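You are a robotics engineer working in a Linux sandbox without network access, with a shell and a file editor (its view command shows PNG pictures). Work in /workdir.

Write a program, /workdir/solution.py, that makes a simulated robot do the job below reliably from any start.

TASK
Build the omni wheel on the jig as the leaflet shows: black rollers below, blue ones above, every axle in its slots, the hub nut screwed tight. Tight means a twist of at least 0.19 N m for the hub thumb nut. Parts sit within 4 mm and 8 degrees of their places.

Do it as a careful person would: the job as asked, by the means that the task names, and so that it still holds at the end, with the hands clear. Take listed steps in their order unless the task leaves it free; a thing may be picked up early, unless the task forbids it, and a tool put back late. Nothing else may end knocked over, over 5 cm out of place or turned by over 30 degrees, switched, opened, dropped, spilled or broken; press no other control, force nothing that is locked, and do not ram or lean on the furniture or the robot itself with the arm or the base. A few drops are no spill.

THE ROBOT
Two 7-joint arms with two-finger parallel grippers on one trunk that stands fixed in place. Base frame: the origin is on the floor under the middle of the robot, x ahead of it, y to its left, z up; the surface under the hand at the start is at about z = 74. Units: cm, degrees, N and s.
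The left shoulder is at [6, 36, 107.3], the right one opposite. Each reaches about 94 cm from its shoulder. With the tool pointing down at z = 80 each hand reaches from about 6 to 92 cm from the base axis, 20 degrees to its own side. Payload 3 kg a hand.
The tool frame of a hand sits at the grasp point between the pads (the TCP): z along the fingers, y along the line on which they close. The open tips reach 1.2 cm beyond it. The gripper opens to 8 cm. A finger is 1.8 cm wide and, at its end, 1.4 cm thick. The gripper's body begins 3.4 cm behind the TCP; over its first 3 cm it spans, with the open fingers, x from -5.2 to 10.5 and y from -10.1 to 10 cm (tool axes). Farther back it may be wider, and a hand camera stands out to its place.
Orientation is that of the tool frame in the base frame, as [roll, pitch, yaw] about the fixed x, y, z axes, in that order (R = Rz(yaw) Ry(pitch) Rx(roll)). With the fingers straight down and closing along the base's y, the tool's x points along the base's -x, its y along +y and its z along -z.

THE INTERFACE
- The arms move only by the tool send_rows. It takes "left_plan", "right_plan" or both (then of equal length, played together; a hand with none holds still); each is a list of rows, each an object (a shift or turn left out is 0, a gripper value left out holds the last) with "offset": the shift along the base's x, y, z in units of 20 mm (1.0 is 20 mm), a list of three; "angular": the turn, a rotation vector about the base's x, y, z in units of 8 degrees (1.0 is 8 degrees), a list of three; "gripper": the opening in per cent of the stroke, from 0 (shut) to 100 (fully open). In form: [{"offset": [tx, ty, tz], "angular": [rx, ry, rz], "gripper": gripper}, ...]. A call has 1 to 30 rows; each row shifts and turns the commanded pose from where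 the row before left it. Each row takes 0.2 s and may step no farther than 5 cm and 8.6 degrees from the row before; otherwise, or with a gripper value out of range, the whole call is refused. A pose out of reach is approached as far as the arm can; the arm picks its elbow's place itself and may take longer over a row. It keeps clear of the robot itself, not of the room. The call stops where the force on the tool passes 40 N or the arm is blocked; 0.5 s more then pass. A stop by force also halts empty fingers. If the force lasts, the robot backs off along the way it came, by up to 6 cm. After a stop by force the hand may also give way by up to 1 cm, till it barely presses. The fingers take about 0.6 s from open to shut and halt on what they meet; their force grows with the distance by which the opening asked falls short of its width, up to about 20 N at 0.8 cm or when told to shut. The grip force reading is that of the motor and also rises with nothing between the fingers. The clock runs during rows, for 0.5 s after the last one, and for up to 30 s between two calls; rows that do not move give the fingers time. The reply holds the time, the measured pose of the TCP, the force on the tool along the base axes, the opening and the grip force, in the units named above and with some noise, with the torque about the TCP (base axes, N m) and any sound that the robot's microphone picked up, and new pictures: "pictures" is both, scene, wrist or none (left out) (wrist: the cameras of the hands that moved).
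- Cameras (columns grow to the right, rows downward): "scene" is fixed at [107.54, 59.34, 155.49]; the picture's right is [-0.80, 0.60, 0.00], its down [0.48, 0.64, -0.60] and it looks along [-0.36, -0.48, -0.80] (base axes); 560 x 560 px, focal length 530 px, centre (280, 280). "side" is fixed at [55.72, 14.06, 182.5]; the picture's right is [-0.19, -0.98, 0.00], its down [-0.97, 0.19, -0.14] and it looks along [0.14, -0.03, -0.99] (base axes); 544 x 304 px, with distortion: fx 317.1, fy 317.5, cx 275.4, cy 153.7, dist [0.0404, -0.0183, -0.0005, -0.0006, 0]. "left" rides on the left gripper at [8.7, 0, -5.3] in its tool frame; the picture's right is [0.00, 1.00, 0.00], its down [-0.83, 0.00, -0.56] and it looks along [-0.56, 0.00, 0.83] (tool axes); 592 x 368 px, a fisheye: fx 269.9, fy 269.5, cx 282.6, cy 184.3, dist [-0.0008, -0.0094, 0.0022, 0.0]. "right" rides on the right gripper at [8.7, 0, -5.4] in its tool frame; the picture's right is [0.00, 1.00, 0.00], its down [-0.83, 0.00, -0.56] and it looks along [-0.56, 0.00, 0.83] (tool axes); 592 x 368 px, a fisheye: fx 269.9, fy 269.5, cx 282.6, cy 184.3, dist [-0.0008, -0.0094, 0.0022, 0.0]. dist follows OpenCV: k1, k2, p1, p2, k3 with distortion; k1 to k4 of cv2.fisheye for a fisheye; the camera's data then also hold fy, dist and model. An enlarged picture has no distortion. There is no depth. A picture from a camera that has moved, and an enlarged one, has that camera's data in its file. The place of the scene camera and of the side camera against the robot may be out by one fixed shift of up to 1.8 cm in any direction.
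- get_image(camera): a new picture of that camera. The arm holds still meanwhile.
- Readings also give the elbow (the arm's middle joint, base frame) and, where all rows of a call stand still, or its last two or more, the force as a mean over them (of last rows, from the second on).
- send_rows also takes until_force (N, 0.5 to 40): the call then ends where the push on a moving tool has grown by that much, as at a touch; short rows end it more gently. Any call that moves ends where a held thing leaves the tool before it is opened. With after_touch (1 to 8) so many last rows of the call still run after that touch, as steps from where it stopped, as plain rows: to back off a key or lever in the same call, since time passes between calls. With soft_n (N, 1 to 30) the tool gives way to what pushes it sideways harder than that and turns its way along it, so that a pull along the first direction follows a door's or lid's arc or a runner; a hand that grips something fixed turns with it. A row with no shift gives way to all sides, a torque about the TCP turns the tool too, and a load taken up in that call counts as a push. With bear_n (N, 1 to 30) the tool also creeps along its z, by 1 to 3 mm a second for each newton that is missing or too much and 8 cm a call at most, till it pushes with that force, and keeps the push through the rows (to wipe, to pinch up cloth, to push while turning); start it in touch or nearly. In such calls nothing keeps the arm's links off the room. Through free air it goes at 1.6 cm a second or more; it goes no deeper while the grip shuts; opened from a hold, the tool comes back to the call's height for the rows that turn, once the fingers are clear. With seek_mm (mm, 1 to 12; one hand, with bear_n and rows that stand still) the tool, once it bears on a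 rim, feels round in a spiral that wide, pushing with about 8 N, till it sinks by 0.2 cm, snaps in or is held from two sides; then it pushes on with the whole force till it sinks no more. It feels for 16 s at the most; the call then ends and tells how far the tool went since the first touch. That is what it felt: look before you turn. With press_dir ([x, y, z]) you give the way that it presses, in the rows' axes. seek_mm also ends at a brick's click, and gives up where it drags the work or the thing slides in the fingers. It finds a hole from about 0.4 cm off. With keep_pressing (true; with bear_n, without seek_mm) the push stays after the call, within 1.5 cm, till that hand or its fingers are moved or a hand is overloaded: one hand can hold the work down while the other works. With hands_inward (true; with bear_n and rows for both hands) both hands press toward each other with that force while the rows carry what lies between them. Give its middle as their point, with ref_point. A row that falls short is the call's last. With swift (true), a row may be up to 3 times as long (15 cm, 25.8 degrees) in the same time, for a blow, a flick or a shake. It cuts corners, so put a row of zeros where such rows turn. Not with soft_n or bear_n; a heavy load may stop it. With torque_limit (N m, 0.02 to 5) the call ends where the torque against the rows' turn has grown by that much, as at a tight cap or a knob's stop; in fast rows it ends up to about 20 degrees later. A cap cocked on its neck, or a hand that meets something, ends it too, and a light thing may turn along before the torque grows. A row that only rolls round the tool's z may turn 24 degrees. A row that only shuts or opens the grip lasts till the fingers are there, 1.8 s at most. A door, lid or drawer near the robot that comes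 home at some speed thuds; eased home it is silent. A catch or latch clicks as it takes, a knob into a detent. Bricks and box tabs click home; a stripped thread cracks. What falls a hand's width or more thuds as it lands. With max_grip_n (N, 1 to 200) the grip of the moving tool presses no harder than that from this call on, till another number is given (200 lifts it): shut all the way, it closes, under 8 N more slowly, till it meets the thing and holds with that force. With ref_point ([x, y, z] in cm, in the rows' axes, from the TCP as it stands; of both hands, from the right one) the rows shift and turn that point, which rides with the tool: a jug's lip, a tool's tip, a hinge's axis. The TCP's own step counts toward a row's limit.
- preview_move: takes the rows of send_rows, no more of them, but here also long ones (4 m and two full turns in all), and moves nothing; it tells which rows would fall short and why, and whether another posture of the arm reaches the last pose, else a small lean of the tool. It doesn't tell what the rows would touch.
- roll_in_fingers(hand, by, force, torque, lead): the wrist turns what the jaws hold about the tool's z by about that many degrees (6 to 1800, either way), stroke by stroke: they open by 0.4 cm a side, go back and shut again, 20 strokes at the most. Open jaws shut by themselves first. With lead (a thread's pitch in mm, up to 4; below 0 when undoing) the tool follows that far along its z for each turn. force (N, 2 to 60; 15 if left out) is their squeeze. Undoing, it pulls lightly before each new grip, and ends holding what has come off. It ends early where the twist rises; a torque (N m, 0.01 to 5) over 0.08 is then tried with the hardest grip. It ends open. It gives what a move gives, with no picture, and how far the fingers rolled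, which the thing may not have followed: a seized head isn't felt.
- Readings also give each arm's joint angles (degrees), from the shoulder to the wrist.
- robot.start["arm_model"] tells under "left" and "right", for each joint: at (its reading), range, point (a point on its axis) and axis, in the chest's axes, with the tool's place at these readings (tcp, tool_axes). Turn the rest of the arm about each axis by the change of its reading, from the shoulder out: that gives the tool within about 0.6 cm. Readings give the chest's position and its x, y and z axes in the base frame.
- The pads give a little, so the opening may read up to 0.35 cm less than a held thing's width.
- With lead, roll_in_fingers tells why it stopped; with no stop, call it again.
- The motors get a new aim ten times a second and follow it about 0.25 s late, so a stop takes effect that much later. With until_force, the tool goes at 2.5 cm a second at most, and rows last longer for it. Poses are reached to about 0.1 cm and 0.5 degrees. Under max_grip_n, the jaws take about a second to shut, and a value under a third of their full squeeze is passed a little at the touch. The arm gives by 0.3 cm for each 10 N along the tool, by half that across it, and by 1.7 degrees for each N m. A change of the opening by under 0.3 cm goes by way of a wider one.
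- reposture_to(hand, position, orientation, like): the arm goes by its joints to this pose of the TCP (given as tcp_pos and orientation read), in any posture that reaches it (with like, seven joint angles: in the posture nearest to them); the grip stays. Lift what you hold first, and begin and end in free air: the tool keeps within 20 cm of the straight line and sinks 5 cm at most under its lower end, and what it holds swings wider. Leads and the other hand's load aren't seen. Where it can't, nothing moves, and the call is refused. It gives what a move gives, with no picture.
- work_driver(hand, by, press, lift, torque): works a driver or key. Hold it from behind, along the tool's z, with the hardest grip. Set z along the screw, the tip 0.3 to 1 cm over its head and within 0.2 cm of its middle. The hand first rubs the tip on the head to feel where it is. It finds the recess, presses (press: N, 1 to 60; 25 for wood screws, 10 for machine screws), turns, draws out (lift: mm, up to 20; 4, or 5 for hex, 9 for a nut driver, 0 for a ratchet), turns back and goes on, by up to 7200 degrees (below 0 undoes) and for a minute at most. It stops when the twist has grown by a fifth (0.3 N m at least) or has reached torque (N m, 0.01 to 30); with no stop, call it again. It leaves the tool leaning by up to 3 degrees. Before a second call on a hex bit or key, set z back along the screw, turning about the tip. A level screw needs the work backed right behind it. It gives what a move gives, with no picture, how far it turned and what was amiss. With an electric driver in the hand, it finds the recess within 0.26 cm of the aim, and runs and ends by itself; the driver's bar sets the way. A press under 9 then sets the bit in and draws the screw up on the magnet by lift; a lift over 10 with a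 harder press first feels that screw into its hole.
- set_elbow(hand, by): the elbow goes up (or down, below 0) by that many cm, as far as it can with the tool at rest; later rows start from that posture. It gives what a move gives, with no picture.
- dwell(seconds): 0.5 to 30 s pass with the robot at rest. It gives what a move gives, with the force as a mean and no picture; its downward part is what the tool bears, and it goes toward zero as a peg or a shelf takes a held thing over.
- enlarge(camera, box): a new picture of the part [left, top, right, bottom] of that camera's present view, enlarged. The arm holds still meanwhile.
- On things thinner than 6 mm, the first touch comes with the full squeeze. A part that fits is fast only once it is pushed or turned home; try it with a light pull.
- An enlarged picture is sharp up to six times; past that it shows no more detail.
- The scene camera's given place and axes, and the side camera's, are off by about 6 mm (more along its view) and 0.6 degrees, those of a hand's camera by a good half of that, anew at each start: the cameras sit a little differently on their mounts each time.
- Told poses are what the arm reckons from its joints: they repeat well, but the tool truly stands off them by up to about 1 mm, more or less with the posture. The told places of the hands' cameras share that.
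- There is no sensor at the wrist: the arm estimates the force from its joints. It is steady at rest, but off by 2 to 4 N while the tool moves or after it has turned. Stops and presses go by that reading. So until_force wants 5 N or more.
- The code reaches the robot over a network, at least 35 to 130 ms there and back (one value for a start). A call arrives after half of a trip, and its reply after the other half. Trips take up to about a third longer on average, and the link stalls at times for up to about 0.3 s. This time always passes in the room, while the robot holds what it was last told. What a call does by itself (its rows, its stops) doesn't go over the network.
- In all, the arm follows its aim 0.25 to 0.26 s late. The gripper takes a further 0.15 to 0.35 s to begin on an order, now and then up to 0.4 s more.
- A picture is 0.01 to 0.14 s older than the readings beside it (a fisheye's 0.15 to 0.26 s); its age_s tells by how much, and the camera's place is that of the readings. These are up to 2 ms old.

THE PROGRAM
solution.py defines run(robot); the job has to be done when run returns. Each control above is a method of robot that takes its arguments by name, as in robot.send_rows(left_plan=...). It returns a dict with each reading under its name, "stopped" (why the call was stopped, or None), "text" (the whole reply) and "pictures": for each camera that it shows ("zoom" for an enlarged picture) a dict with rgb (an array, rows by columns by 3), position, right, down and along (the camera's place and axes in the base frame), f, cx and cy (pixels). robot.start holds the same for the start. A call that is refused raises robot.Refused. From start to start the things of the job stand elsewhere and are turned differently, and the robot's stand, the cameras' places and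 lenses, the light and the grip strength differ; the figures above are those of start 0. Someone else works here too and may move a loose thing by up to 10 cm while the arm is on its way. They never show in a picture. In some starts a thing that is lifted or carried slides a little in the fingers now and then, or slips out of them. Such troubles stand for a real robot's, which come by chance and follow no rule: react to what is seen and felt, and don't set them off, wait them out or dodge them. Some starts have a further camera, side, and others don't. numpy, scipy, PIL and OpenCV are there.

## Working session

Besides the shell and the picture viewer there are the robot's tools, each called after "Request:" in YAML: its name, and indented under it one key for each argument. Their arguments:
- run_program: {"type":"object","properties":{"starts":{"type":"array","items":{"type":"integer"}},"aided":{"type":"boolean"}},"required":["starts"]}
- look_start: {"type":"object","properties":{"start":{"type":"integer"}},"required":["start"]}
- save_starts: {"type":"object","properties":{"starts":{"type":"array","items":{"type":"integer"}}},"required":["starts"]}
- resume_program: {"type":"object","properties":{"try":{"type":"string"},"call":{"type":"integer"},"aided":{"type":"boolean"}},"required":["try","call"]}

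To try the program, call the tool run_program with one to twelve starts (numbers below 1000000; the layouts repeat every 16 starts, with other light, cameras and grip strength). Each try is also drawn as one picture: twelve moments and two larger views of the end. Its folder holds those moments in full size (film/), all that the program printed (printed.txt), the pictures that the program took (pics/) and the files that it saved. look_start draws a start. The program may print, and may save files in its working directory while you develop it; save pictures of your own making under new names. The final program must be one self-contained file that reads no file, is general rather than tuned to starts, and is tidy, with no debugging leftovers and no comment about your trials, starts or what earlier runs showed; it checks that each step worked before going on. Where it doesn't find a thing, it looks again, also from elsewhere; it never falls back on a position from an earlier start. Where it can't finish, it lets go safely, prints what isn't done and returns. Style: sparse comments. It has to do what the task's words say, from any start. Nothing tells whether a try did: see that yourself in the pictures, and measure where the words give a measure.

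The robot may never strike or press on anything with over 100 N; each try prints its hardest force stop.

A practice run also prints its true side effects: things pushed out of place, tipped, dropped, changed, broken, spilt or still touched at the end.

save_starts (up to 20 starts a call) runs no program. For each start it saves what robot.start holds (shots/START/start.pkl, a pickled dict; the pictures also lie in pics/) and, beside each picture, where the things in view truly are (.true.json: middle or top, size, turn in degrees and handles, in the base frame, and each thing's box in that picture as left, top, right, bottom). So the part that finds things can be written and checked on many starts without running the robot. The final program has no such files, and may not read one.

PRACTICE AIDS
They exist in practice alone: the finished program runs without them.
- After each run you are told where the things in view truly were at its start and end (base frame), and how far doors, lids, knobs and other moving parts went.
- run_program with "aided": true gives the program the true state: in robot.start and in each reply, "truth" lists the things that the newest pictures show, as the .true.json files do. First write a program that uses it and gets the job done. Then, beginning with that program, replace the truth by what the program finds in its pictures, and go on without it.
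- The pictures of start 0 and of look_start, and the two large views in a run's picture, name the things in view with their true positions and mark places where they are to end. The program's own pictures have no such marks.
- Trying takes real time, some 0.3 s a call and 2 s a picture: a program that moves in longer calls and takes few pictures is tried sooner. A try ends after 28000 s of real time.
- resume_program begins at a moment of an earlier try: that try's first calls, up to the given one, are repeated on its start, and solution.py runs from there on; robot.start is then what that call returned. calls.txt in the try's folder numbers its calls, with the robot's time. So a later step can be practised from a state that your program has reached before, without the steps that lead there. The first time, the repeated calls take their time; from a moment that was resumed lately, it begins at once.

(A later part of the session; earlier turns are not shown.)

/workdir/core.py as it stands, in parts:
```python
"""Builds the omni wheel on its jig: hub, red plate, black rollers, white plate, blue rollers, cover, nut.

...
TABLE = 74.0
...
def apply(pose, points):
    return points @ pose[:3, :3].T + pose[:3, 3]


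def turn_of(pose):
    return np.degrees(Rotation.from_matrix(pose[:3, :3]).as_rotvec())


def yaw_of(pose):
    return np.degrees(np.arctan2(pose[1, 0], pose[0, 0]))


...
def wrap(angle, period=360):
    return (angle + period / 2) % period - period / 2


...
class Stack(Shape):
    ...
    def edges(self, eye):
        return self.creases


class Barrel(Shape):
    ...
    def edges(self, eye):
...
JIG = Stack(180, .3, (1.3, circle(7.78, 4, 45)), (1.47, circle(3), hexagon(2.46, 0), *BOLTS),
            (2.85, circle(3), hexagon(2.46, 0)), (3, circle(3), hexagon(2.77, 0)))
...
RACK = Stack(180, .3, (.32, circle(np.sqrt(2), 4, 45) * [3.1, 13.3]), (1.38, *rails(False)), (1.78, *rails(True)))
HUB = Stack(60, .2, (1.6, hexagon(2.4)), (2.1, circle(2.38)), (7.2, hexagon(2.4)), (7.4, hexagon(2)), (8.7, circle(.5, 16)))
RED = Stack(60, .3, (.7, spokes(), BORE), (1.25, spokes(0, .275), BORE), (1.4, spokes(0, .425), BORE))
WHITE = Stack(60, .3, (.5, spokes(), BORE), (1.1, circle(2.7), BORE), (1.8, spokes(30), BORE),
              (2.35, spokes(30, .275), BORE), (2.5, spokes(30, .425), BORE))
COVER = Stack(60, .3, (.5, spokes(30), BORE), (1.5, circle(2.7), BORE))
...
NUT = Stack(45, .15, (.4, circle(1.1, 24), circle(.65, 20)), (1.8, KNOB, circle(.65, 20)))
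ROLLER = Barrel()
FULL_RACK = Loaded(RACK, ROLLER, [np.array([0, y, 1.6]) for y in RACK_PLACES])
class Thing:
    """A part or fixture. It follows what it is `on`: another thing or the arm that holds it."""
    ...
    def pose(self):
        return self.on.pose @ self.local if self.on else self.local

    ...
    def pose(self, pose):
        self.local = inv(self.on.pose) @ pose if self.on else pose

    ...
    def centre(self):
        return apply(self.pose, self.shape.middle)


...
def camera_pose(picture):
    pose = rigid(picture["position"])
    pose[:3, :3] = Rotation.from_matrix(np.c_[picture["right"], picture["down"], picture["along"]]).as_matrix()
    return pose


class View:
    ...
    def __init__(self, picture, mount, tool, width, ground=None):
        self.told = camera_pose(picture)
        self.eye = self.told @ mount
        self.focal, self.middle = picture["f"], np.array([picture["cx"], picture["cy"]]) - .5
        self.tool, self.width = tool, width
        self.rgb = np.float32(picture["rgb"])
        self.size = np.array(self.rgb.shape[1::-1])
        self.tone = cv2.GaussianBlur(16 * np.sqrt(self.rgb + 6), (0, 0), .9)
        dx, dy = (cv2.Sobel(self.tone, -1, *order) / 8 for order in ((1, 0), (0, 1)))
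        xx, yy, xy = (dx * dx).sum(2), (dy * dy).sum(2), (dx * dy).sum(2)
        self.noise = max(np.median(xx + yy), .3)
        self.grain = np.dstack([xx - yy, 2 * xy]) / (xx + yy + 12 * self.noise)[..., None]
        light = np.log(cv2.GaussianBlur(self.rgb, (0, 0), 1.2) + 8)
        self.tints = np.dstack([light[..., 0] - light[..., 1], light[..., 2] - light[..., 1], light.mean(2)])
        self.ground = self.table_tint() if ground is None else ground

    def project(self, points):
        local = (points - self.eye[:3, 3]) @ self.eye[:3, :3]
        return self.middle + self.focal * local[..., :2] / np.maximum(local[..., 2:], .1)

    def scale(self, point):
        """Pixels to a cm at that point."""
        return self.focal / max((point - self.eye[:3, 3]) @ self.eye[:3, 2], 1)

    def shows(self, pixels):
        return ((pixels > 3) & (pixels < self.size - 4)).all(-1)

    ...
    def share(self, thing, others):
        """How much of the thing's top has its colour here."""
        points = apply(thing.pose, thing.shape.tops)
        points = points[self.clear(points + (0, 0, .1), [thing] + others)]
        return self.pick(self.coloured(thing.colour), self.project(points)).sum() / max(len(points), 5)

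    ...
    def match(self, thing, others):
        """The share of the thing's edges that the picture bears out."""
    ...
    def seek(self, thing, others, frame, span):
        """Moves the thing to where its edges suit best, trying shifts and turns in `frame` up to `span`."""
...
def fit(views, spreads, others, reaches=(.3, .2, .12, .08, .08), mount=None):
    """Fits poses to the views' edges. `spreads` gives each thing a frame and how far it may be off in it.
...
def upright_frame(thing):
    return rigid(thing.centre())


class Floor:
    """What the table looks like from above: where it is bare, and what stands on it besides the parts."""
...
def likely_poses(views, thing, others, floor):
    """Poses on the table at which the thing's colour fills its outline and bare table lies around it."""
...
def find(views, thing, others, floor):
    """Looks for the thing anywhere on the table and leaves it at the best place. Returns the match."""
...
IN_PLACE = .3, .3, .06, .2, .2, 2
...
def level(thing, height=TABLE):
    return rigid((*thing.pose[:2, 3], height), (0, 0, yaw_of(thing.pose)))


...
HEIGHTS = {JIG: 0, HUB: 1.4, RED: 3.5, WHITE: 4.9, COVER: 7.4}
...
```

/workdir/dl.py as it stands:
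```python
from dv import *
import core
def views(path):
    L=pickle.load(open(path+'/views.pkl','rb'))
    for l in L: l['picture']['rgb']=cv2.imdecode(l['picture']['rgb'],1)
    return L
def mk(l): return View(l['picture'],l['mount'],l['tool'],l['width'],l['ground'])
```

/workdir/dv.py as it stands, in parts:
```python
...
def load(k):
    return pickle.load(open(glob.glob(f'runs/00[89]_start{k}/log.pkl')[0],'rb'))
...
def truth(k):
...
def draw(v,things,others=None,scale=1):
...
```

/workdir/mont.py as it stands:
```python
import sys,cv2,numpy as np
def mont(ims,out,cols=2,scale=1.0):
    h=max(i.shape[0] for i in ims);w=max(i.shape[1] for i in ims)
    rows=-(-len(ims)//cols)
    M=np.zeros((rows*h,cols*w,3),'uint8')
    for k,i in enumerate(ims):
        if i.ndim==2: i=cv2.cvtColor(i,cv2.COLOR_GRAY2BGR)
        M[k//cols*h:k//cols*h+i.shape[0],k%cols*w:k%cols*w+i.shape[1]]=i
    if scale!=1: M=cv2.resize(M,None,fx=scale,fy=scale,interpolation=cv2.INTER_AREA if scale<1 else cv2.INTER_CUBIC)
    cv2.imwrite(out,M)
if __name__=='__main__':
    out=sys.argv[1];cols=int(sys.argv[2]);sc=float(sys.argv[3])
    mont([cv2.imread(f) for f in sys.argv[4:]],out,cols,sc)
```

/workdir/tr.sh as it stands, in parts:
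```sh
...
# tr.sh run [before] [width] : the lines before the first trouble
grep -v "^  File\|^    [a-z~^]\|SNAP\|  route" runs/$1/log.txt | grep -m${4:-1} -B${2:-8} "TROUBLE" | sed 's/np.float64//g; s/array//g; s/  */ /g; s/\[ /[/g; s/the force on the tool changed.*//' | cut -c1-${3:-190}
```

```bash
cd /workdir && export OMP_NUM_THREADS=1 && cat > t.py <<'E'
from dl import *
V=[mk(l) for l in views('runs/016_start4')[:4]]; T=truth(4)
F=Floor(V); known=[]
for n,sh,c in (('red',RED,'red'),('yellow',COVER,'yellow')):
    t=Thing(n,sh,c,np.eye(4)); find(V,t,known,F); known.append(t)
t=Thing('b',FULL_RACK,'blue',np.eye(4)); shape=t.shape
print(T['bluerack'].pose[:3,3])
for guess in likely_poses(V,t,known,F):
    print('guess',guess[:3,3],yaw_of(guess))
    for i,view in enumerate(V):
        t.pose=guess
        vis=view.shows(view.project(apply(guess, shape.tops))).mean()
        if vis<.7: print('  ',i,'vis',vis); continue
        view.seek(t, known, upright_frame(t), (1.7, 1.7, shape.radius / 12, 0, 0, min(86 / shape.radius, shape.period / 2)))
        a=t.pose[:3,3].copy()
        fit([view], {t: (upright_frame(t), (1, 1, .5, .4, .4, 6))}, known)
        print('  ',i,'vis',vis,a,t.pose[:3,3],yaw_of(t.pose),view.share(t,known),view.match(t,known))
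t.pose=T['bluerack'].pose
for i,v in enumerate(V): cv2.imwrite(f'v/r{i}.png',draw(v,[t]))
E
python3 t.py && python3 mont.py v/m.png 2 1 v/r0.png v/r1.png v/r2.png v/r3.png
```

```text
[ 62. -12.  74.]
guess [ 61.9 -12.5  74. ] 0.0
   0 vis 0.0
   1 vis 0.5
   2 vis 0.4708333333333333
   3 vis 1.0 [ 61.9  -12.5   74.28] [ 61.92 -12.45  74.38] -0.1736175273569639 0.9166666666666666 0.5761359
guess [ 61.9 -21.5  74. ] 0.0
   0 vis 0.0
   1 vis 0.16666666666666666
   2 vis 0.775 [ 62.18 -21.5   74.  ] [ 62.2  -21.46  73.9 ] -0.040321650729416965 0.5767195767195767 0.4252502
   3 vis 0.8458333333333333 [ 61.9  -21.5   74.57] [ 61.99 -21.55  74.15] -0.22292090894917396 0.7910447761194029 0.57745373
guess [ 73.6 -51.2  74. ] 94.39863890886822
   0 vis 0.0
   1 vis 0.0
   2 vis 1.0 [ 73.6  -52.05  74.  ] [ 73.65 -52.08  73.94] 91.70373225281308 0.6333333333333333 0.14459753
   3 vis 0.0
guess [ 63.7 -52.1  74. ] 88.10539631494368
   0 vis 0.0
   1 vis 0.0
   2 vis 1.0 [ 64.83 -52.67  73.15] [ 64.88 -52.65  73.16] 89.9556603868745 0.6666666666666666 0.15050644
   3 vis 0.0
guess [61.9 -2.6 74. ] 0.0
   0 vis 0.0
   1 vis 0.8333333333333334 [61.62 -2.88 74.57] [61.72 -2.91 74.42] 0.11439820964898546 0.555 0.4905215
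   2 vis 0.07083333333333333
   3 vis 1.0 [62.18 -3.17 73.72] [62.12 -3.18 73.9 ] -0.35732190341833237 0.6666666666666666 0.6071904
guess [ 81.7 -48.5  74. ] 106.98512409671731
   0 vis 0.0
   1 vis 0.0
   2 vis 1.0 [ 82.55 -47.93  73.43] [ 82.55 -47.99  73.46] 113.274667659948 0.30416666666666664 0.10118324
   3 vis 0.1
guess [ 69.1 -44.9  74. ] 132.1580944724155
   0 vis 0.0
   1 vis 0.0
   2 vis 1.0 [ 69.1  -44.62  74.85] [ 69.09 -44.58  74.89] 133.56822043720436 0.3 0.094684616
   3 vis 0.16666666666666666
guess [ 56.5 -49.4  74. ] 75.51891112709458
   0 vis 0.0
   1 vis 0.0
   2 vis 0.6666666666666666
   3 vis 0.0
```

View /workdir/v/m.png

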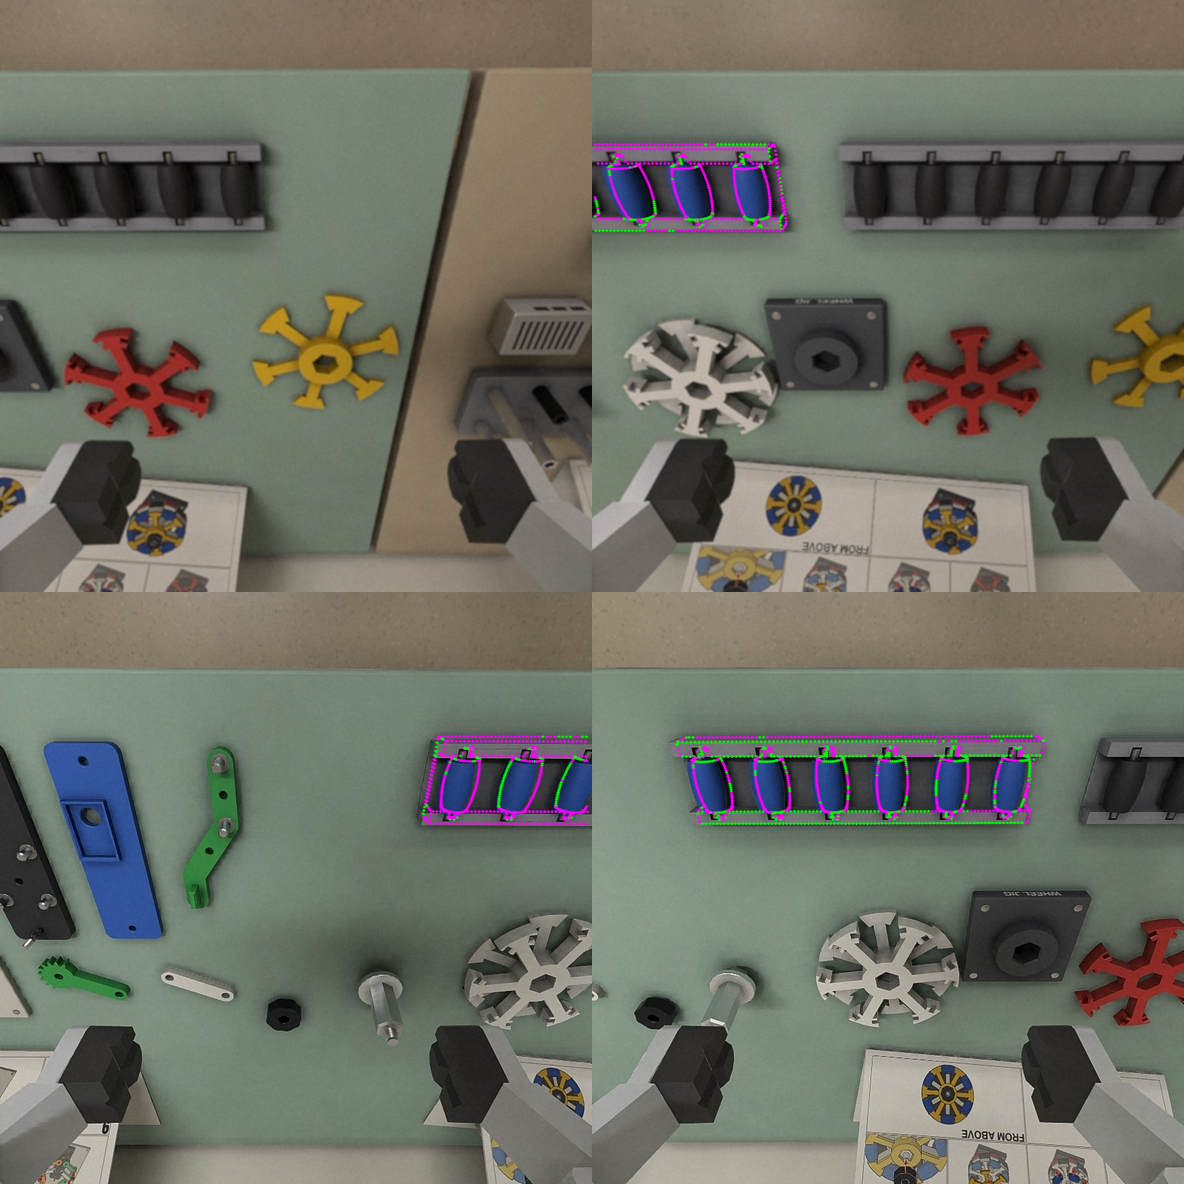

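```bash
cd /workdir && grep -h "calibrate\|socket" runs/01[2346]_start*/log.txt | sed 's/np.float32//g; s/np.float64//g; s/  */ /g' | awk '{ if ($3=="calibrate") printf "%s ", $5; else printf "S%s%s ", substr($4,1,6), substr($5,1,5)}'; echo; for n in "locate [0-9]* hub" "held [0-9]* hub" "locate [0-9]* jig" "locate [0-9]* black" "held [0-9]* black" "locate [0-9]* blue" "locate [0-9]* red" "locate [0-9]* white" "locate [0-9]* cover" "locate [0-9]* nut"; do echo -n "$n: "; grep -h "$n" runs/016_start[269]/log.txt | sed 's/.*match \([0-9.]*\).*/\1/' | sort -n | awk '{a[NR]=$1} END {print NR, a[1], a[2], a[3], a[int(NR/10)+1], a[int(NR/4)+1], a[int(NR/2)+1], a[NR]}'; done; grep -h RESULT runs/016_start[269]/log.txt | sed 's/.*RESULT //; s/[][]//g' | awk '{k=$1; x=$(NF-2); z=$(NF-1); t=$NF; if (x>mx[k]) mx[k]=x; if (z>mz[k]) mz[k]=z; if (z<nz[k]) nz[k]=z; if (t>mt[k]) mt[k]=t} END {for (k in mx) print k, mx[k], nz[k], mz[k], mt[k]}'; cat dev/x1.py | head -30; python3 - <<'E'
import pickle
s=pickle.load(open('/workdir/shots/0/start.pkl','rb')); print(s['arm_model']['right']['range'], [k for k in s if 'joint' in k])
E
```

```text
0.9 0.89 S[(0.15(0.44 0.79 0.83 S[(0.14(0.33 0.87 0.75 S[(0.12(0.36 0.85 0.8 S[(0.41(0.14 0.9 0.85 S[(0.17(0.44 0.87 0.82 S[(0.12(0.37 0.84 0.88 S[(0.13(0.38 0.64 0.84 S[(0.32(0.14 0.84 0.75 S[(0.35(0.12 0.82 0.81 S[(0.14(0.46 0.53 0.7 S[(0.11(0.34 0.76 0.75 S[(0.14(0.39 0.78 0.77 S[(0.34(0.14 
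locate [0-9]* hub: 21 0.56 0.72 0.74 0.74 0.83 0.88 0.98
held [0-9]* hub: 30 0.43 0.43 0.46 0.58 0.82 0.88 0.96
locate [0-9]* jig: 55 0.0 0.0 0.0 0.21 0.67 0.74 0.96
locate [0-9]* black: 30 0.4 0.83 0.84 0.84 0.91 0.93 1.0
held [0-9]* black: 51 0.33 0.39 0.43 0.6 0.79 0.85 0.97
locate [0-9]* blue: 24 0.87 0.88 0.89 0.89 0.91 0.95 0.99
locate [0-9]* red: 85 0.32 0.32 0.34 0.42 0.68 0.9 0.99
locate [0-9]* white: 71 0.28 0.41 0.43 0.6 0.65 0.86 0.97
locate [0-9]* cover: 19 0.78 0.86 0.92 0.86 0.95 0.96 0.97
locate [0-9]* nut: 13 0.58 0.62 0.7 0.62 0.78 0.86 0.92
red 0.05  0.17 0.48
white 0.04  0.11 0.15
hub 1.64  1.73 10.88
cover 0.03  1.1 0.2
black 0.92 -0.18 0.85 4.86
blue 0.54 -0.25 1.29 8.67
def main(robot):
    J = restore('/workdir/runs/016_start6/state_394.pkl', robot); nut = J.nut
    def jj(arm, tag): log('J', arm.name, tag, arm.attitude(arm.pose).round(), np.round(LAST[0][arm.name + '_joint angles']), np.round(LAST[0][arm.name + '_elbow']))
    for arm in J.arms: arm.grip(5); jj(arm, 'now')
    def mv(arm, goal, tag):
        try: arm.move(*J.route(arm, goal))
        except Trouble: pass
        jj(arm, tag)
    L, R = J.arms
    mv(L, rigid((56, 64, 102)) @ DOWN, 'park2')
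    mv(R, rigid((62, -20, 90)) @ DOWN, 'rack'); mv(R, rigid((75, -5, 95)) @ DOWN, 'wheel')
    mv(R, rigid((56, -64, 102)) @ DOWN, 'park2')
    g = rigid(nut.pose[:3, 3], (0, 0, 182)) @ rigid((0, 0, 1.7), (0, 40, 0)) @ DOWN
    mv(R, backed(g, 4), 'nut'); mv(R, rigid((40, -46, 102)) @ DOWN, 'park'); mv(R, rigid((75, -5, 95)) @ DOWN, 'wheel')
    mv(R, rigid((40, -46, 102)) @ DOWN, 'park'); mv(R, rigid((62, -36, 100)) @ DOWN, 'over'); mv(R, rigid((56, -64, 102)) @ DOWN, 'park2')
[[-164.0, 164.0], [-99.0, 99.0], [-164.0, 164.0], [6.0, 174.0], [-164.0, 164.0], [-33.0, 179.0], [-209.0, 119.0]] ['left_joint angles', 'right_joint angles']
```

```bash
cd /workdir && export OMP_NUM_THREADS=1 && (python3 dry.py 0 0 0 1 2 3 4 5 6 7 > v/d1.txt & python3 dry.py 0 0 8 9 10 11 12 13 14 15 > v/d2.txt; wait); cat v/d1.txt v/d2.txt | sed 's/bla\([LR]\)/k\1/g; s/blu\([LR]\)/b\1/g' | cut -c1-230; cp -r src src_old
```

```text
0 [78.  9.] hubL1 redL1 kL1 kL1 kL1 kR2 (-120 L1) kL1 kR2 whiR2 bL0 bL0 bL0 bL1 (-120 L1) bL0 bL1 covL0 nutR5 screw left 280 lean 0 | 539s cpu 15
1 [78.   9.1] relay hubR0 hubL0 redL0 kL1 kL1 kL1 (-180 L2) kL1 kL1 kL1 whiR2 bL0 bL0 bL0 bL1 (-120 L1) bL0 bL1 covL0 nutR5 screw left 280 lean 0 | 551s cpu 16
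2 [83.   9.1] relay hubR2 hubL2 redL1 kL1 kL1 kL1 (-60 L14) kL1 (-60 L8) kL1 (-60 L2) kL1 relay whiR2 whiR5 bL0 bL1 bR1 (-60 L15) bR1 (-60 L9) bR1 (-60 L3) bR1 covL2 relay nutR0 nutL5 screw left 110 lean 10 | 715s cpu 28
3 [78. -6.] relay hubR8 hubR0 redL2 kL1 kR1 kL1 kR1 (-120 R1) kL1 kR1 whiR0 bR0 bR0 bR0 bR1 (-120 R1) bR1 bR1 covL4 nutR0 screw right 280 lean 0 | 580s cpu 21
4 [78.  4.] hubR3 redL1 kL1 kR1 kL1 kR2 (-120 L1) kL1 kR2 whiR0> bR0 bL0 bL1 bL2 (-120 L1) bR0 bL0 covL0 nutR5 screw left 280 lean 0 | 580s cpu 18
5 [78.  4.] hubR3 redL0 kL1 kR1 kL1 (-180 L2) kL1 kR1 kL1 whiR0> bR0 bL0 bL1 bL2 (-120 L1) bR0 bL0 covL0 nutR2 screw left 280 lean 0 | 570s cpu 16
6 [78. -1.] hubR2 redL0 kL1 kR1 kL1 kR1 (-120 R3) kL1 kR2 whiR0 bR0 bR0 bL1 (-180 R4) bR0 bR0 bL1 covL2 relay nutR9 nutR1 screw right 280 lean 0 | 616s cpu 29
7 [78. 14.] relay hubR0 hubL0 redL0 kL1 kL1 kL1 (-180 L2) kL1 kL1 kL1 whiL3 bL0 bL0 bL0 bL1 (-120 L1) bL0 bL0 covL0 relay nutR0 nutL0 screw left 280 lean 0 | 558s cpu 28
8 [78.  -5.9] relay hubR12 hubR0 redL2 kL1 kR1 kL1 kR1 (-120 R1) kL1 kR1 whiR0 bR0 bR0 bR0 bR1 (-120 R1) bR1 bR1 covL4 nutR0 screw right 280 lean 0 | 581s cpu 19
9 [78.  4.] hubR3 redL0 kL1 kR1 kL1 kR2 (-120 L1) kL1 kR2 whiR0 bR0 bL0 bL1 bL2 (-120 L1) bR0 bL0 covL0 nutR2 screw left 280 lean 0 | 573s cpu 15
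10 [78.  4.] hubR3 redL0 kL1 kR1 kL1 kR2 (-120 L1) kL1 kR2 whiR0 bR0 bL0 bL1 bL2 (-120 L1) bR0 bL0 covL0 nutR2 screw left 280 lean 0 | 572s cpu 15
11 [78. 14.] relay hubR7 hubL0 redL0 kL1 kL1 kL1 (-180 L2) kL1 kL1 kL1 whiL1 bL0 bL0 bL0 bL1 (-120 L1) bL0 bL0 covL0 nutL4 screw left 280 lean 0 | 522s cpu 21
12 [78.  -5.9] hubR2 redL2 kL1 kR1 kL1 kR1 (-120 R1) kL1 kR1 whiR0 bR0 bR0 bR0 bR1 (-120 R1) bR1 bR1 covL4 nutR0 screw right 280 lean 0 | 561s cpu 18
13 [78.  4.] hubR3 redL1 kL1 kR1 kL1 kR2 (-120 L1) kL1 kR2 whiR3 bR0 bL0 bL1 bL2 (-120 L1) bR0 bL0 covL0 nutR2 screw left 280 lean 0 | 572s cpu 18
14 [78.   4.1] hubR3 redL0 kL1 kR1 kL1 kR2 (-120 L1) kL1 kR2 whiR0 bR0 bL0 bL1 bL2 (-120 L1) bR0 bL0 covL0 nutR2 screw left 280 lean 0 | 572s cpu 15
15 [78. -1.] hubR2 redL0 kL1 kR1 kL1 (-180 R4) kL1 kR1 kL1 whiR0 bR0 bR0 bL1 (-180 R4) bR0 bR0 bL1 covL2 nutR1 screw right 280 lean 0 | 611s cpu 18
```

```bash
cd /workdir && grep -h "locate [0-9]* \(red\|jig\|white\|black\)" runs/016_start[269]/log.txt | awk '{for(i=1;i<=NF;i++) if($i=="match") m=$(i+1); if (m<0.5) print}' | sed 's/ at \[.*//; s/  */ /g' | cut -c1-110 | head -34; grep -h "RESULT hub" runs/016_start[29]/log.txt | sed 's/  */ /g' | cut -c1-60 | tr '\n' ';'; grep -h " J " runs/019_start6/log.txt | sed 's/  */ /g' | cut -c1-140 | head -12
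```

```text
 82 193.6 locate 26 red plate match 0.48 moved [-0.01 -0.14 0.07] [-0.38 -0.03 -0.04]
 125 277.2 locate 39 red plate match 0.46 moved [-0.06 0.04 0.02] [ 0.11 -0.07 0.89]
 157 328.2 locate 49 red plate match 0.44 moved [0.12 0.14 0.02] [-0.03 -0.02 0.94]
 169 346.1 locate 52 jig match 0.21 moved [0. 0.15 0.01] [0.01 0.01 0.36]
 172 349.3 locate 53 jig match 0.18 moved [ 0.01 0.4 -0. ] [ 0. -0.01 0.11]
 174 350.4 locate 54 jig match 0.15 moved [ 0.07 0.18 -0. ] [ 0. -0. 1.17]
 177 353.5 locate 55 jig match 0.22 moved [-0.42 -0.39 0. ] [0. 0. 0.06]
 78 172.0 locate 27 red plate match 0.49 moved [-0.04 -0. 0.03] [ 0.04 -0.07 0.03]
 95 204.8 locate 32 red plate match 0.42 moved [-0.02 0.12 -0. ] [-0.02 -0.01 0.71]
 112 236.3 locate 37 red plate match 0.35 moved [ 0.07 -0.12 -0. ] [-0.01 -0.04 -1.27]
 117 241.3 locate 39 red plate match 0.36 moved [ 0.19 0. -0.02] [-0.07 0.03 1.38]
 122 246.8 locate 41 red plate match 0.32 moved [-0.14 0.14 0.01] [ 0.02 0.03 -2.03]
 127 252.3 locate 43 red plate match 0.38 moved [ 0.05 0.14 -0.01] [-0.05 0.02 1.54]
 144 284.1 locate 48 red plate match 0.32 moved [ 0.12 -0.17 0.02] [ 0.02 -0.03 -1.54]
 193 374.8 locate 62 red plate match 0.42 moved [ 0.15 0.01 -0. ] [ 0.1 -0.05 -1.35]
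 273 522.9 locate 85 jig match 0.0 moved [ 0.03 -0.01 0. ] [0.02 0. 0.4 ]
 276 526.1 locate 86 jig match 0.0 moved [0. 0. 0.] [ 0. 0. -0.]
 323 598.9 locate 100 jig match 0.0 moved [ 0.05 -0.01 -0.03] [-0. -0.01 0.05]
 336 621.7 locate 104 white plate match 0.47 moved [-0.1 0.08 0.07] [ 0.05 -0. 0.2 ]
 383 706.2 locate 118 white plate match 0.43 moved [-0.04 -0.02 0.07] [-0.02 0.07 -0.05]
 386 709.3 locate 119 white plate match 0.41 moved [-0.01 -0. 0.04] [ 0.15 0.03 -0.01]
 77 158.9 locate 27 red plate match 0.49 moved [ 0. -0.02 0.01] [ 0.01 0. -0. ]
 94 189.9 locate 32 red plate match 0.41 moved [-0.13 -0.15 0.01] [ 0.04 -0.11 -1.11]
 111 218.9 locate 37 red plate match 0.49 moved [ 0.04 0.12 -0.01] [-0.09 0.05 0.26]
 173 332.7 locate 54 red plate match 0.37 moved [0.39 0.37 0.04] [-0.01 -0.07 -0.16]
 178 337.3 locate 56 red plate match 0.34 moved [-0.13 -0.26 0. ] [ 0. -0.01 0.04]
 181 341.6 locate 57 black roller match 0.4 moved [ 0.12 0.16 -0.03] [-0. -1.16 -1.28]
 254 459.6 locate 79 white plate match 0.28 moved [ 0.26 -0.39 0.04] [-0.03 -0.12 0.04]
 276 488.3 locate 86 jig match 0.45 moved [-0.01 0.01 -0.03] [ 0.02 -0.02 -0.26]
 281 491.9 locate 88 jig match 0.37 moved [ 0. 0.11 -0. ] [ 0.02 -0.03 -0.15]
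 57 137.8 RESULT hub [0.02 0.1 0.21]; 60 142.3 RESULT hub [0.01 0.11 0.36]; 172 349.3 RESULT hub [0.26 1.73 3.78]; 177 353.5 RESULT hub [ 1.64 0.82 10.88]; 182 358.7 RESULT hub [0.15 0.98 4. ]; 187 362.5 RESULT hub [0.27 1.57 4.48]; 44 98.7 RESULT hub [0.02 0.11 0.1 ]; 47 102.5 RESULT hub [0.03 0.11 0.58]; 144 281.5 RESULT hub [0.05 0.09 0.34]; 147 284.8 RESULT hub [0.03 0.1 0.43]; 279 490.9 RESULT hub [0.77 1.65 4.28]; 284 494.9 RESULT hub [0.11 0.09 0.52]; 287 498.2 RESULT hub [0.14 0.1 0.19]; 395 719.0 J left now [77. -1. 87. -5. -9. 44.] [ 17. 57. 16. 64. -16. 51. 6.] [ 35. 25. 118.]
 396 720.3 J right now [ 40. -46. 102. -0. 0. -29.] [-72. -51. 54. 154. 42. 69. -50.] [ 6. -14. 131.]
 397 726.8 J left park2 [ 56. 64. 102. 0. 0. 16.] [-26. 7. -3. 117. 0. 56. -29.] [ 17. 42. 138.]
 398 731.3 J right rack [ 62. -20. 90. -0. 0. -61.] [-99. -52. 106. 115. 59. 63. -20.] [ 18. -11. 125.]
 399 734.8 J right wheel [ 75. -5. 95. -0. 0. -69.] [-121. -65. 116. 65. 56. 80. 3.] [ 28. -14. 118.]
 400 740.5 J right park2 [ 56. -64. 102. 0. -0. -15.] [-135. -38. 95. 115. 42. 67. -58.] [ 26. -28. 132.]
 402 749.2 J right nut [ 91. -32. 79. 1. -40. 134.] [-164. -72. 163. 62. 46. 9. -208.] [ 38. -29. 109.]
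 404 758.1 J right park [ 40. -46. 102. 0. -0. -29.] [-76. -55. 56. 154. 46. 72. -53.] [ 7. -12. 129.]
 405 763.4 J right wheel [ 75. -5. 95. -0. 0. -69.] [-120. -67. 112. 64. 60. 82. 2.] [ 28. -14. 117.]
 406 768.8 J right park [ 40. -46. 102. -0. -0. -29.] [-76. -54. 56. 154. 45. 71. -53.] [ 7. -12. 129.]
 407 771.9 J right over [ 62. -36. 100. -0. 0. -45.] [-104. -44. 93. 118. 48. 69. -33.] [ 19. -16. 130.]
 408 775.2 J right park2 [ 56. -64. 102. 0. -0. -16.] [-136. -38. 95. 114. 42. 68. -58.] [ 26. -28. 131.]
```

```bash
cd /workdir && python3 mont.py v/m.png 3 0.62 runs/016_start6/o036_fit.jpg runs/016_start6/o037_fit.jpg runs/016_start6/o041_fit.jpg runs/016_start9/o054_fit.jpg runs/016_start9/o056_fit.jpg runs/016_start9/o079_fit.jpg; grep "locate 5[3-7] \|held 5[3-7] " runs/016_start9/log.txt | sed 's/ at \[.*//; s/  */ /g' | cut -c1-110
```

```text
 167 323.1 locate 53 black roller match 0.92 moved [ 0. 0.08 -0. ] [ 0. -0.01 -0.4 ]
 173 332.7 locate 54 red plate match 0.37 moved [0.39 0.37 0.04] [-0.01 -0.07 -0.16]
 173 332.7 held 54 black roller match 0.39 moved [ 0.76 0.23 -0.55] [ 0.11 -3.07 -1.66]
 175 334.5 locate 55 red plate match 0.92 moved [-0.39 -0.28 0.08] [-0.01 0. -0.39]
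 175 334.5 held 55 black roller match 0.33 moved [-0.07 0. 0.06] [0.04 0.38 0. ]
 178 337.3 locate 56 red plate match 0.34 moved [-0.13 -0.26 0. ] [ 0. -0.01 0.04]
 178 337.3 held 56 black roller match 0.43 moved [ 0.68 0.17 -0.34] [ 0.2 -4.78 -1.68]
 181 341.6 locate 57 red plate match 0.93 moved [0.16 0.28 0.08] [ 0.02 0. -0.46]
 181 341.6 locate 57 black roller match 0.4 moved [ 0.12 0.16 -0.03] [-0. -1.16 -1.28]
```

View /workdir/v/m.png

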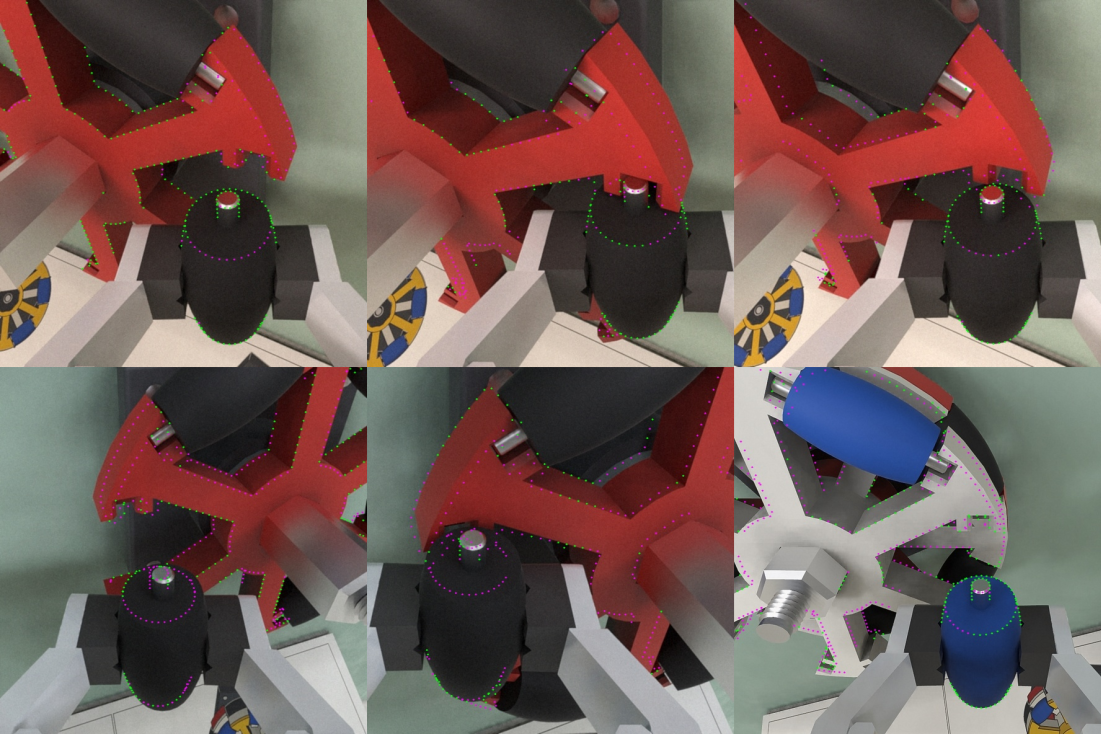

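```bash
cd /workdir && export OMP_NUM_THREADS=1 && cat > t.py <<'E'
from dl import *
SH={'red plate':RED,'white plate':WHITE,'hub':HUB,'jig':JIG,'cover':COVER,'nut':NUT,'rack':RACK,'black roller':ROLLER,'blue roller':ROLLER}
def scene(l): return [Thing(n,SH[n],'red',p) for n,p in l['things']]
for run,ks,name in (('016_start9',(54,55,56,57),'red plate'),('016_start9',(79,80),'white plate'),('016_start6',(37,39,41,43,48),'red plate')):
    L=views('runs/'+run)
    for k in ks:
        l=L[k-1]; v=mk(l); T=scene(l); t=next(x for x in T if x.name==name)
        z=TABLE+HEIGHTS[t.shape]; p0=level(t,z); out=f"{k} age {l['picture'].get('age_s')} n {len(v.edges(t,T)[0])} sc {v.scale(t.centre()):.0f}"
        for tag,sp,sk in (('std',IN_PLACE,(.4,.4,0,0,0,3)),('noseek',IN_PLACE,None),('free',(.3,.3,.3,1,1,2),(.4,.4,.4,0,0,3))):
            t.pose=p0
            if sk: v.seek(t,T,upright_frame(t),sk)
            s=t.pose[:3,3]-p0[:3,3]
            fit([v],{t:(upright_frame(t),sp)},T,(.15,.12,.08,.06,.06))
            out+=f' | {tag} {v.match(t,T):.2f} '+(f'{s} ' if tag=='std' else '')+f'{t.pose[:3,3]-p0[:3,3]} {wrap(yaw_of(t.pose)-yaw_of(p0)):.1f}'
        print(out.replace('  ',' ').replace('  ',' '))
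E
python3 t.py
```

```text
54 age 0.204 n 273 sc 39 | std 0.36 [0.4 0.4 0. ] [0.39 0.36 0.04] -0.2 | noseek 0.13 [0.04 0.01 0. ] 0.2 | free 0.92 [0.11 0.08 0.32] -0.6
55 age 0.198 n 182 sc 47 | std 0.92 [-0.27 -0.27 0. ] [-0.39 -0.28 0.08] -0.4 | noseek 0.12 [ 0. -0. -0.] -0.2 | free 0.92 [-0.4 -0.28 0.08] -0.4
56 age 0.208 n 184 sc 53 | std 0.34 [-0.13 -0.27 0. ] [-0.13 -0.26 0. ] 0.0 | noseek 0.25 [ 0.03 -0.01 0. ] -0.3 | free 0.31 [ 0.26 -0.27 -0.39] -2.0
57 age 0.19 n 277 sc 50 | std 0.90 [0.27 0.27 0. ] [0.15 0.27 0.09] -0.5 | noseek 0.23 [-0.04 -0.02 0.03] -0.1 | free 0.90 [0.15 0.27 0.09] -0.5
79 age 0.182 n 414 sc 39 | std 0.26 [ 0.27 -0.4 0. ] [ 0.25 -0.39 0.05] 0.1 | noseek 0.20 [-0.01 -0.02 -0. ] -0.0 | free 0.91 [ 0.1 -0.17 0.38] 0.1
80 age 0.173 n 258 sc 46 | std 0.61 [0. 0.27 0. ] [-0.08 0.3 0.06] 0.4 | noseek 0.36 [ 0.01 -0. 0. ] 0.3 | free 0.92 [-0.15 0.31 0.17] 0.0
37 age 0.201 n 180 sc 54 | std 0.37 [ 0. -0.13 0. ] [ 0.07 -0.12 -0. ] -1.3 | noseek 0.15 [0.02 0. 0.02] -0.1 | free 0.38 [ 0.11 0.17 -0.14] 0.1
39 age 0.218 n 174 sc 55 | std 0.34 [0.13 0. 0. ] [ 0.2 0.01 -0.02] 1.4 | noseek 0.31 [ 0.03 -0.01 0.01] -0.0 | free 0.41 [ 0.25 0.27 -0.22] 2.0
41 age 0.209 n 175 sc 51 | std 0.32 [-0.13 0.13 0. ] [-0.14 0.14 0.01] -2.1 | noseek 0.14 [ 0.01 0. -0.01] 0.2 | free 0.40 [0.01 0.18 0.09] -0.8
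43 age 0.213 n 170 sc 54 | std 0.38 [0. 0.13 0. ] [ 0.07 0.14 -0.01] 1.6 | noseek 0.35 [ 0.05 -0.01 -0.03] 0.3 | free 0.39 [ 0.17 0.26 -0.28] 1.8
48 age 0.165 n 184 sc 56 | std 0.33 [ 0.13 -0.13 0. ] [ 0.11 -0.17 0.02] -1.5 | noseek 0.19 [ 0.04 -0.02 0. ] -0.1 | free 0.34 [ 0.28 -0.31 -0.37] -1.4
```

```bash
cd /workdir && export OMP_NUM_THREADS=1 && cat > t.py <<'E'
from dl import *
SH={'red plate':RED,'white plate':WHITE,'hub':HUB,'jig':JIG,'cover':COVER,'nut':NUT,'rack':RACK,'black roller':ROLLER,'blue roller':ROLLER}
def scene(l): return [Thing(n,SH[n],'red',p) for n,p in l['things']]
for run in ('016_start9','016_start6'):
    L=views('runs/'+run); out=[]
    for k,l in enumerate(L):
        e=(inv(l['tool'])@camera_pose(l['picture']))[:3,3]; d=norm(e-(8.7,0,-5.35))
        if d>.12: out.append(f'{k+1}:{d:.2f}')
    print(run,len(L),' '.join(out))
for run,ks,name in (('016_start9',(56,),'red plate'),('016_start6',(37,39,41,43,48),'red plate')):
    L=views('runs/'+run)
    for k in ks:
        l=L[k-1]; v=mk(l); T=scene(l); t=next(x for x in T if x.name==name)
        z=TABLE+HEIGHTS[t.shape]; p0=level(t,z); t.pose=p0
        v.seek(t,T,upright_frame(t),(.4,.4,.4,4,4,0))
        fit([v],{t:(upright_frame(t),(.3,.3,.3,3,3,2))},T,(.2,.15,.12,.08,.06,.06))
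        print(k,f'{v.match(t,T):.2f}',t.pose[:3,3]-p0[:3,3],turn_of(t.pose@inv(p0)))
E
python3 t.py; grep -B3 "locate 54 red" runs/016_start9/log.txt | sed 's/  */ /g' | cut -c1-200;  grep -B2 "locate 37 red" runs/016_start6/log.txt | sed 's/  */ /g' | cut -c1-220
```

```text
016_start9 117 7:0.16 14:0.15 15:0.14 16:0.13 17:0.16 24:0.13 29:0.13 30:0.13 31:0.13 32:0.15 33:0.13 39:0.12 54:0.13 56:0.13 58:0.22 59:0.16 60:0.13 62:0.12 64:0.15 65:0.14 66:0.15 67:0.15 86:0.13 90:0.15 92:0.13 93:0.17 94:0.15 95:0.16 106:0.14 107:0.15 108:0.13 117:0.12
016_start6 122 14:0.15 29:0.13 37:0.14 45:0.13 46:0.15 49:0.14 51:0.13 52:0.13 56:0.13 61:0.12 63:0.13 85:0.15 87:0.14 88:0.14 100:0.16 101:0.12 112:0.12 115:0.13
56 0.88 [ 0.02 -0.07  0.23] [ 5.17 -1.31  0.26]
37 0.92 [-0.09  0.04  0.29] [-2.49 -1.87 -1.61]
39 0.97 [-0.02  0.07  0.26] [-4.24 -0.77 -0.53]
41 0.94 [-0.03  0.07  0.3 ] [-5.48  1.97 -0.99]
43 0.94 [-0.05  0.1   0.23] [-4.33 -1.11 -0.32]
48 0.80 [-0.07 -0.15  0.36] [ 4.19 -2.7   0.82]
 171 328.8 follow right 5 None {} err [-0.02 0.02 -0.07] [ 0.07 -0.1 -0.14] w 2.18 F [ 1.2 0.8 -0.6] T [-0.11 0.08 -0.13]
 171 328.8 route right [ 78.1 -2.4 82.4 19.8 0.3 -69.1] h 84.41 cpu 0.22
 172 332.7 follow right 16 None {} err [-0.06 0.01 0.06] [-0.2 -0.04 0.1 ] w 2.18 F [ 0.3 0.5 -0.5] T [ 0. 0.11 -0.02]
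 173 332.7 locate 54 red plate match 0.37 moved [0.39 0.37 0.04] [-0.01 -0.07 -0.16] at [ 78.34 4.41 77.54 0.09 -0.04 -149. ]
 111 236.3 STOP send_rows stopped in row 6 (left hand): the force on the tool changed by as much as was asked; the commanded pose now lies on the row's line, as far along as the tool got
 111 236.3 follow left 6 None {'until_force': 8} err [0.03 0.12 0.44] [-0.09 -0.02 -0.05] w 2.2 F [-0.8 1.8 0.8] T [-0.01 0.17 0. ]
 112 236.3 locate 37 red plate match 0.35 moved [ 0.07 -0.12 -0. ] [-0.01 -0.04 -1.27] at [ 78.23 -1.26 77.5 0. -0.04 -32.2 ]
```

```bash
cd /workdir && for r in 016_start2 016_start6 016_start9; do echo $r; grep "RESULT\|^.\{12\}plan " runs/$r/log.txt | sed 's/[][]/ /g' | awk '{ if ($3=="plan") printf "\n%s %s:", $1, $4; else printf " (%s %s %s)", $(NF-2), $(NF-1), $NF}' | grep "bl.*(" | cut -c1-150; done; sed -n '/locate 35 red/,/locate 44 black/p' runs/016_start6/log.txt | grep -v "STOP\|route" | sed 's/ at \[.*//; s/  */ /g; s/ T \[.*//' | cut -c1-150
```

```text
016_start2
111 black: (0.03 0.02 1.04) (0.04 0.06 0.25)
128 black: (0.23 0.06 1.34) (0.16 0.06 0.38)
144 black: (0.1 0.05 0.83) (0.04 0.07 0.39)
016_start6
64 black: (0.25 -0.18 3.53) (0.03 0.06 0.22)
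81 black: (0.05 0.08 0.8) (0.07 0.03 0.35)
98 black: (0.26 0.45 1.57) (0.08 0.28 1.26) (0.13 0.85 2.7) (0.27 0.11 1.5) (0.07 0.04 0.21)
130 black: (0.3 0.06 1.2) (0.15 0.12 0.16)
162 black: (0.41 -0.16 2.11) (0.01 0.05 0.11)
179 black: (0.18 0.21 1.5) (0.04 0.05 0.14)
212 blue: (0.1 0.06 0.5) (0.06 0.06 0.5)
228 blue: (0.08 0.07 0.88) (0.04 0.05 0.28)
244 blue: (0.31 -0.12 2.68) (0.1 0.02 0.66)
279 blue: (0.08 0.01 0.28) (0.06 0.04 0.19)
295 blue: (0.54 -0.25 2.29) (0.05 0.06 0.33)
326 blue: (0.12 1.29 0.15) (0.19 0.4 0.84) (0.09 0.07 0.63) (0.04 0.08 0.03)
016_start9
64 black: (0.03 0.02 0.14) (0.07 0.04 0.18)
80 black: (0.06 -0.09 0.87) (0.04 0.06 0.17)
97 black: (0.09 0.04 0.52) (0.03 0.07 0.3)
114 black: (0.07 -0.1 2.9) (0.13 0.06 0.15)
147 black: (0.13 -0.04 0.64) (0.07 0.07 0.44)
164 black: (0.92 0.06 4.86) (0.2 -0.03 1.72)
197 blue: (0.07 0.01 1.27) (0.09 0.02 0.08)
213 blue: (0.01 0.02 0.33) (0.03 0.04 0.14)
230 blue: (0.06 0.03 0.4) (0.07 0.05 0.47)
246 blue: (0.03 0.3 8.67) (0.1 0.1 1.96) (0.05 0.04 0.15)
287 blue: (0.28 -0.14 1.11) (0.06 0.01 0.76)
305 blue: (0.05 0.03 0.18) (0.04 0.05 0.22)
 107 230.5 locate 35 red plate match 0.95 moved [ 0.04 -0.07 0.12] [-0.17 0. 0.51]
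 107 230.5 held 35 black roller match 0.82 moved [-0.04 -0.02 0.06] [ 0.03 1.37 -0.54]
 108 232.7 follow left 5 None {} err [-0.02 -0.01 -0.02] [ 0.01 0.07 -0.09] w 2.2 F [-1.7 0.6 0. ]
 109 232.7 locate 36 red plate match 0.7 moved [ 0.01 -0.04 0.09] [-0.07 -0.02 -0.04]
 109 232.7 held 36 black roller match 0.85 moved [-0.01 -0.01 -0.01] [-0.01 -0.21 0.1 ]
 110 234.1 follow left 1 None {} err [-0. -0.04 -0.02] [-0.09 -0.02 -0.05] w 2.2 F [-0.7 -0.6 -0.9]
 111 236.3 follow left 6 None {'until_force': 8} err [0.03 0.12 0.44] [-0.09 -0.02 -0.05] w 2.2 F [-0.8 1.8 0.8]
 112 236.3 locate 37 red plate match 0.35 moved [ 0.07 -0.12 -0. ] [-0.01 -0.04 -1.27]
 112 236.3 held 37 black roller match 0.79 moved [ 0.01 -0.04 0.02] [-0.04 -0.65 0.2 ]
 112 236.3 RESULT black roller [0.26 0.45 1.57]
 113 238.3 follow left 5 None {} err [-0. -0.12 0.02] [-0.18 0.06 0.03] w 2.2 F [ 0.4 -0.9 0.5]
 114 238.3 locate 38 red plate match 0.86 moved [-0.11 0.13 0.12] [-0.09 0.05 -0.17]
 114 238.3 held 38 black roller match 0.88 moved [-0.01 0.03 -0.01] [ 0.03 0.49 -0.15]
 115 239.5 follow left 1 None {} err [-0.03 -0.06 -0.04] [0.32 0.14 0.05] w 2.2 F [ 0. -0.1 1.5]
 116 241.3 follow left 6 None {'until_force': 12} err [0. 0.08 0.29] [-0.09 -0.15 -0.05] w 2.2 F [-3. 1.2 4.9]
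 117 241.3 locate 39 red plate match 0.36 moved [ 0.19 0. -0.02] [-0.07 0.03 1.38]
 117 241.3 held 39 black roller match 0.85 moved [ 0.07 0.01 -0.04] [ 0. -0.26 0.23]
 117 241.3 RESULT black roller [0.08 0.28 1.26]
 118 243.6 follow left 6 None {} err [-0.06 -0.02 -0.03] [-0.1 -0.39 -0.1 ] w 2.2 F [ 0.6 0.6 -0.7]
 119 243.6 locate 40 red plate match 0.76 moved [-0.19 -0.01 0.09] [-0.11 0.09 -1.61]
 119 243.6 held 40 black roller match 0.86 moved [-0.06 0.02 0.02] [ 0.02 0.49 -0.31]
 120 244.9 follow left 1 None {} err [ 0.02 0.01 -0.01] [-0.04 0.04 0.2 ] w 2.2 F [ 0.3 1.2 -1.9]
 121 246.8 follow left 6 None {'until_force': 16} err [0.18 0.12 0.89] [-0.27 -0.75 0.19] w 2.2 F [-5.2 2.3 13.6]
 122 246.8 locate 41 red plate match 0.32 moved [-0.14 0.14 0.01] [ 0.02 0.03 -2.03]
 122 246.8 held 41 black roller match 0.92 moved [ 0.03 -0.01 -0.01] [-0.03 -0.42 0.23]
 122 246.8 RESULT black roller [0.13 0.85 2.7 ]
 123 249.0 follow left 6 None {} err [-0.01 0.04 -0.03] [0.23 0.15 0.16] w 2.2 F [-0.7 -1.1 -1. ]
 124 249.0 locate 42 red plate match 0.64 moved [ 0.15 -0.17 0.11] [-0.04 -0.01 1.91]
 124 249.0 held 42 black roller match 0.91 moved [ 0. -0.01 0.01] [-0.01 -0.05 -0.06]
 125 250.2 follow left 1 None {} err [-0.04 0.04 0.01] [ 0.06 -0.14 -0.01] w 2.2 F [-0.8 -1.3 0.5]
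 126 252.3 follow left 7 None {'until_force': 20} err [-0.01 0.09 0.23] [ 0.06 -0.14 -0.11] w 2.2 F [-1.2 3. 3.2]
 127 252.3 locate 43 red plate match 0.38 moved [ 0.05 0.14 -0.01] [-0.05 0.02 1.54]
 127 252.3 held 43 black roller match 0.78 moved [ 0.15 -0.02 -0.13] [-0.04 -1.21 1.07]
 127 252.3 RESULT black roller [0.27 0.11 1.5 ]
 128 254.3 follow left 1 3.1 {} err [-0. 0.11 0.14] [ 0.06 -0.14 -0.01] w 3.12 F [0.2 0.7 0.6]
 129 256.3 follow left 7 None {} err [-0.01 -0.05 -0.02] [ 0.06 -0.14 -0.01] w 3.12 F [-0.7 0.4 0.3]
 130 256.3 locate 44 red plate match 0.81 moved [-0.11 -0.07 0.11] [-0.12 -0.11 -1.77]
 130 256.3 locate 44 black roller match 0.99 moved [0.03 0.06 0.04] [-0.01 0.04 0.21]
```

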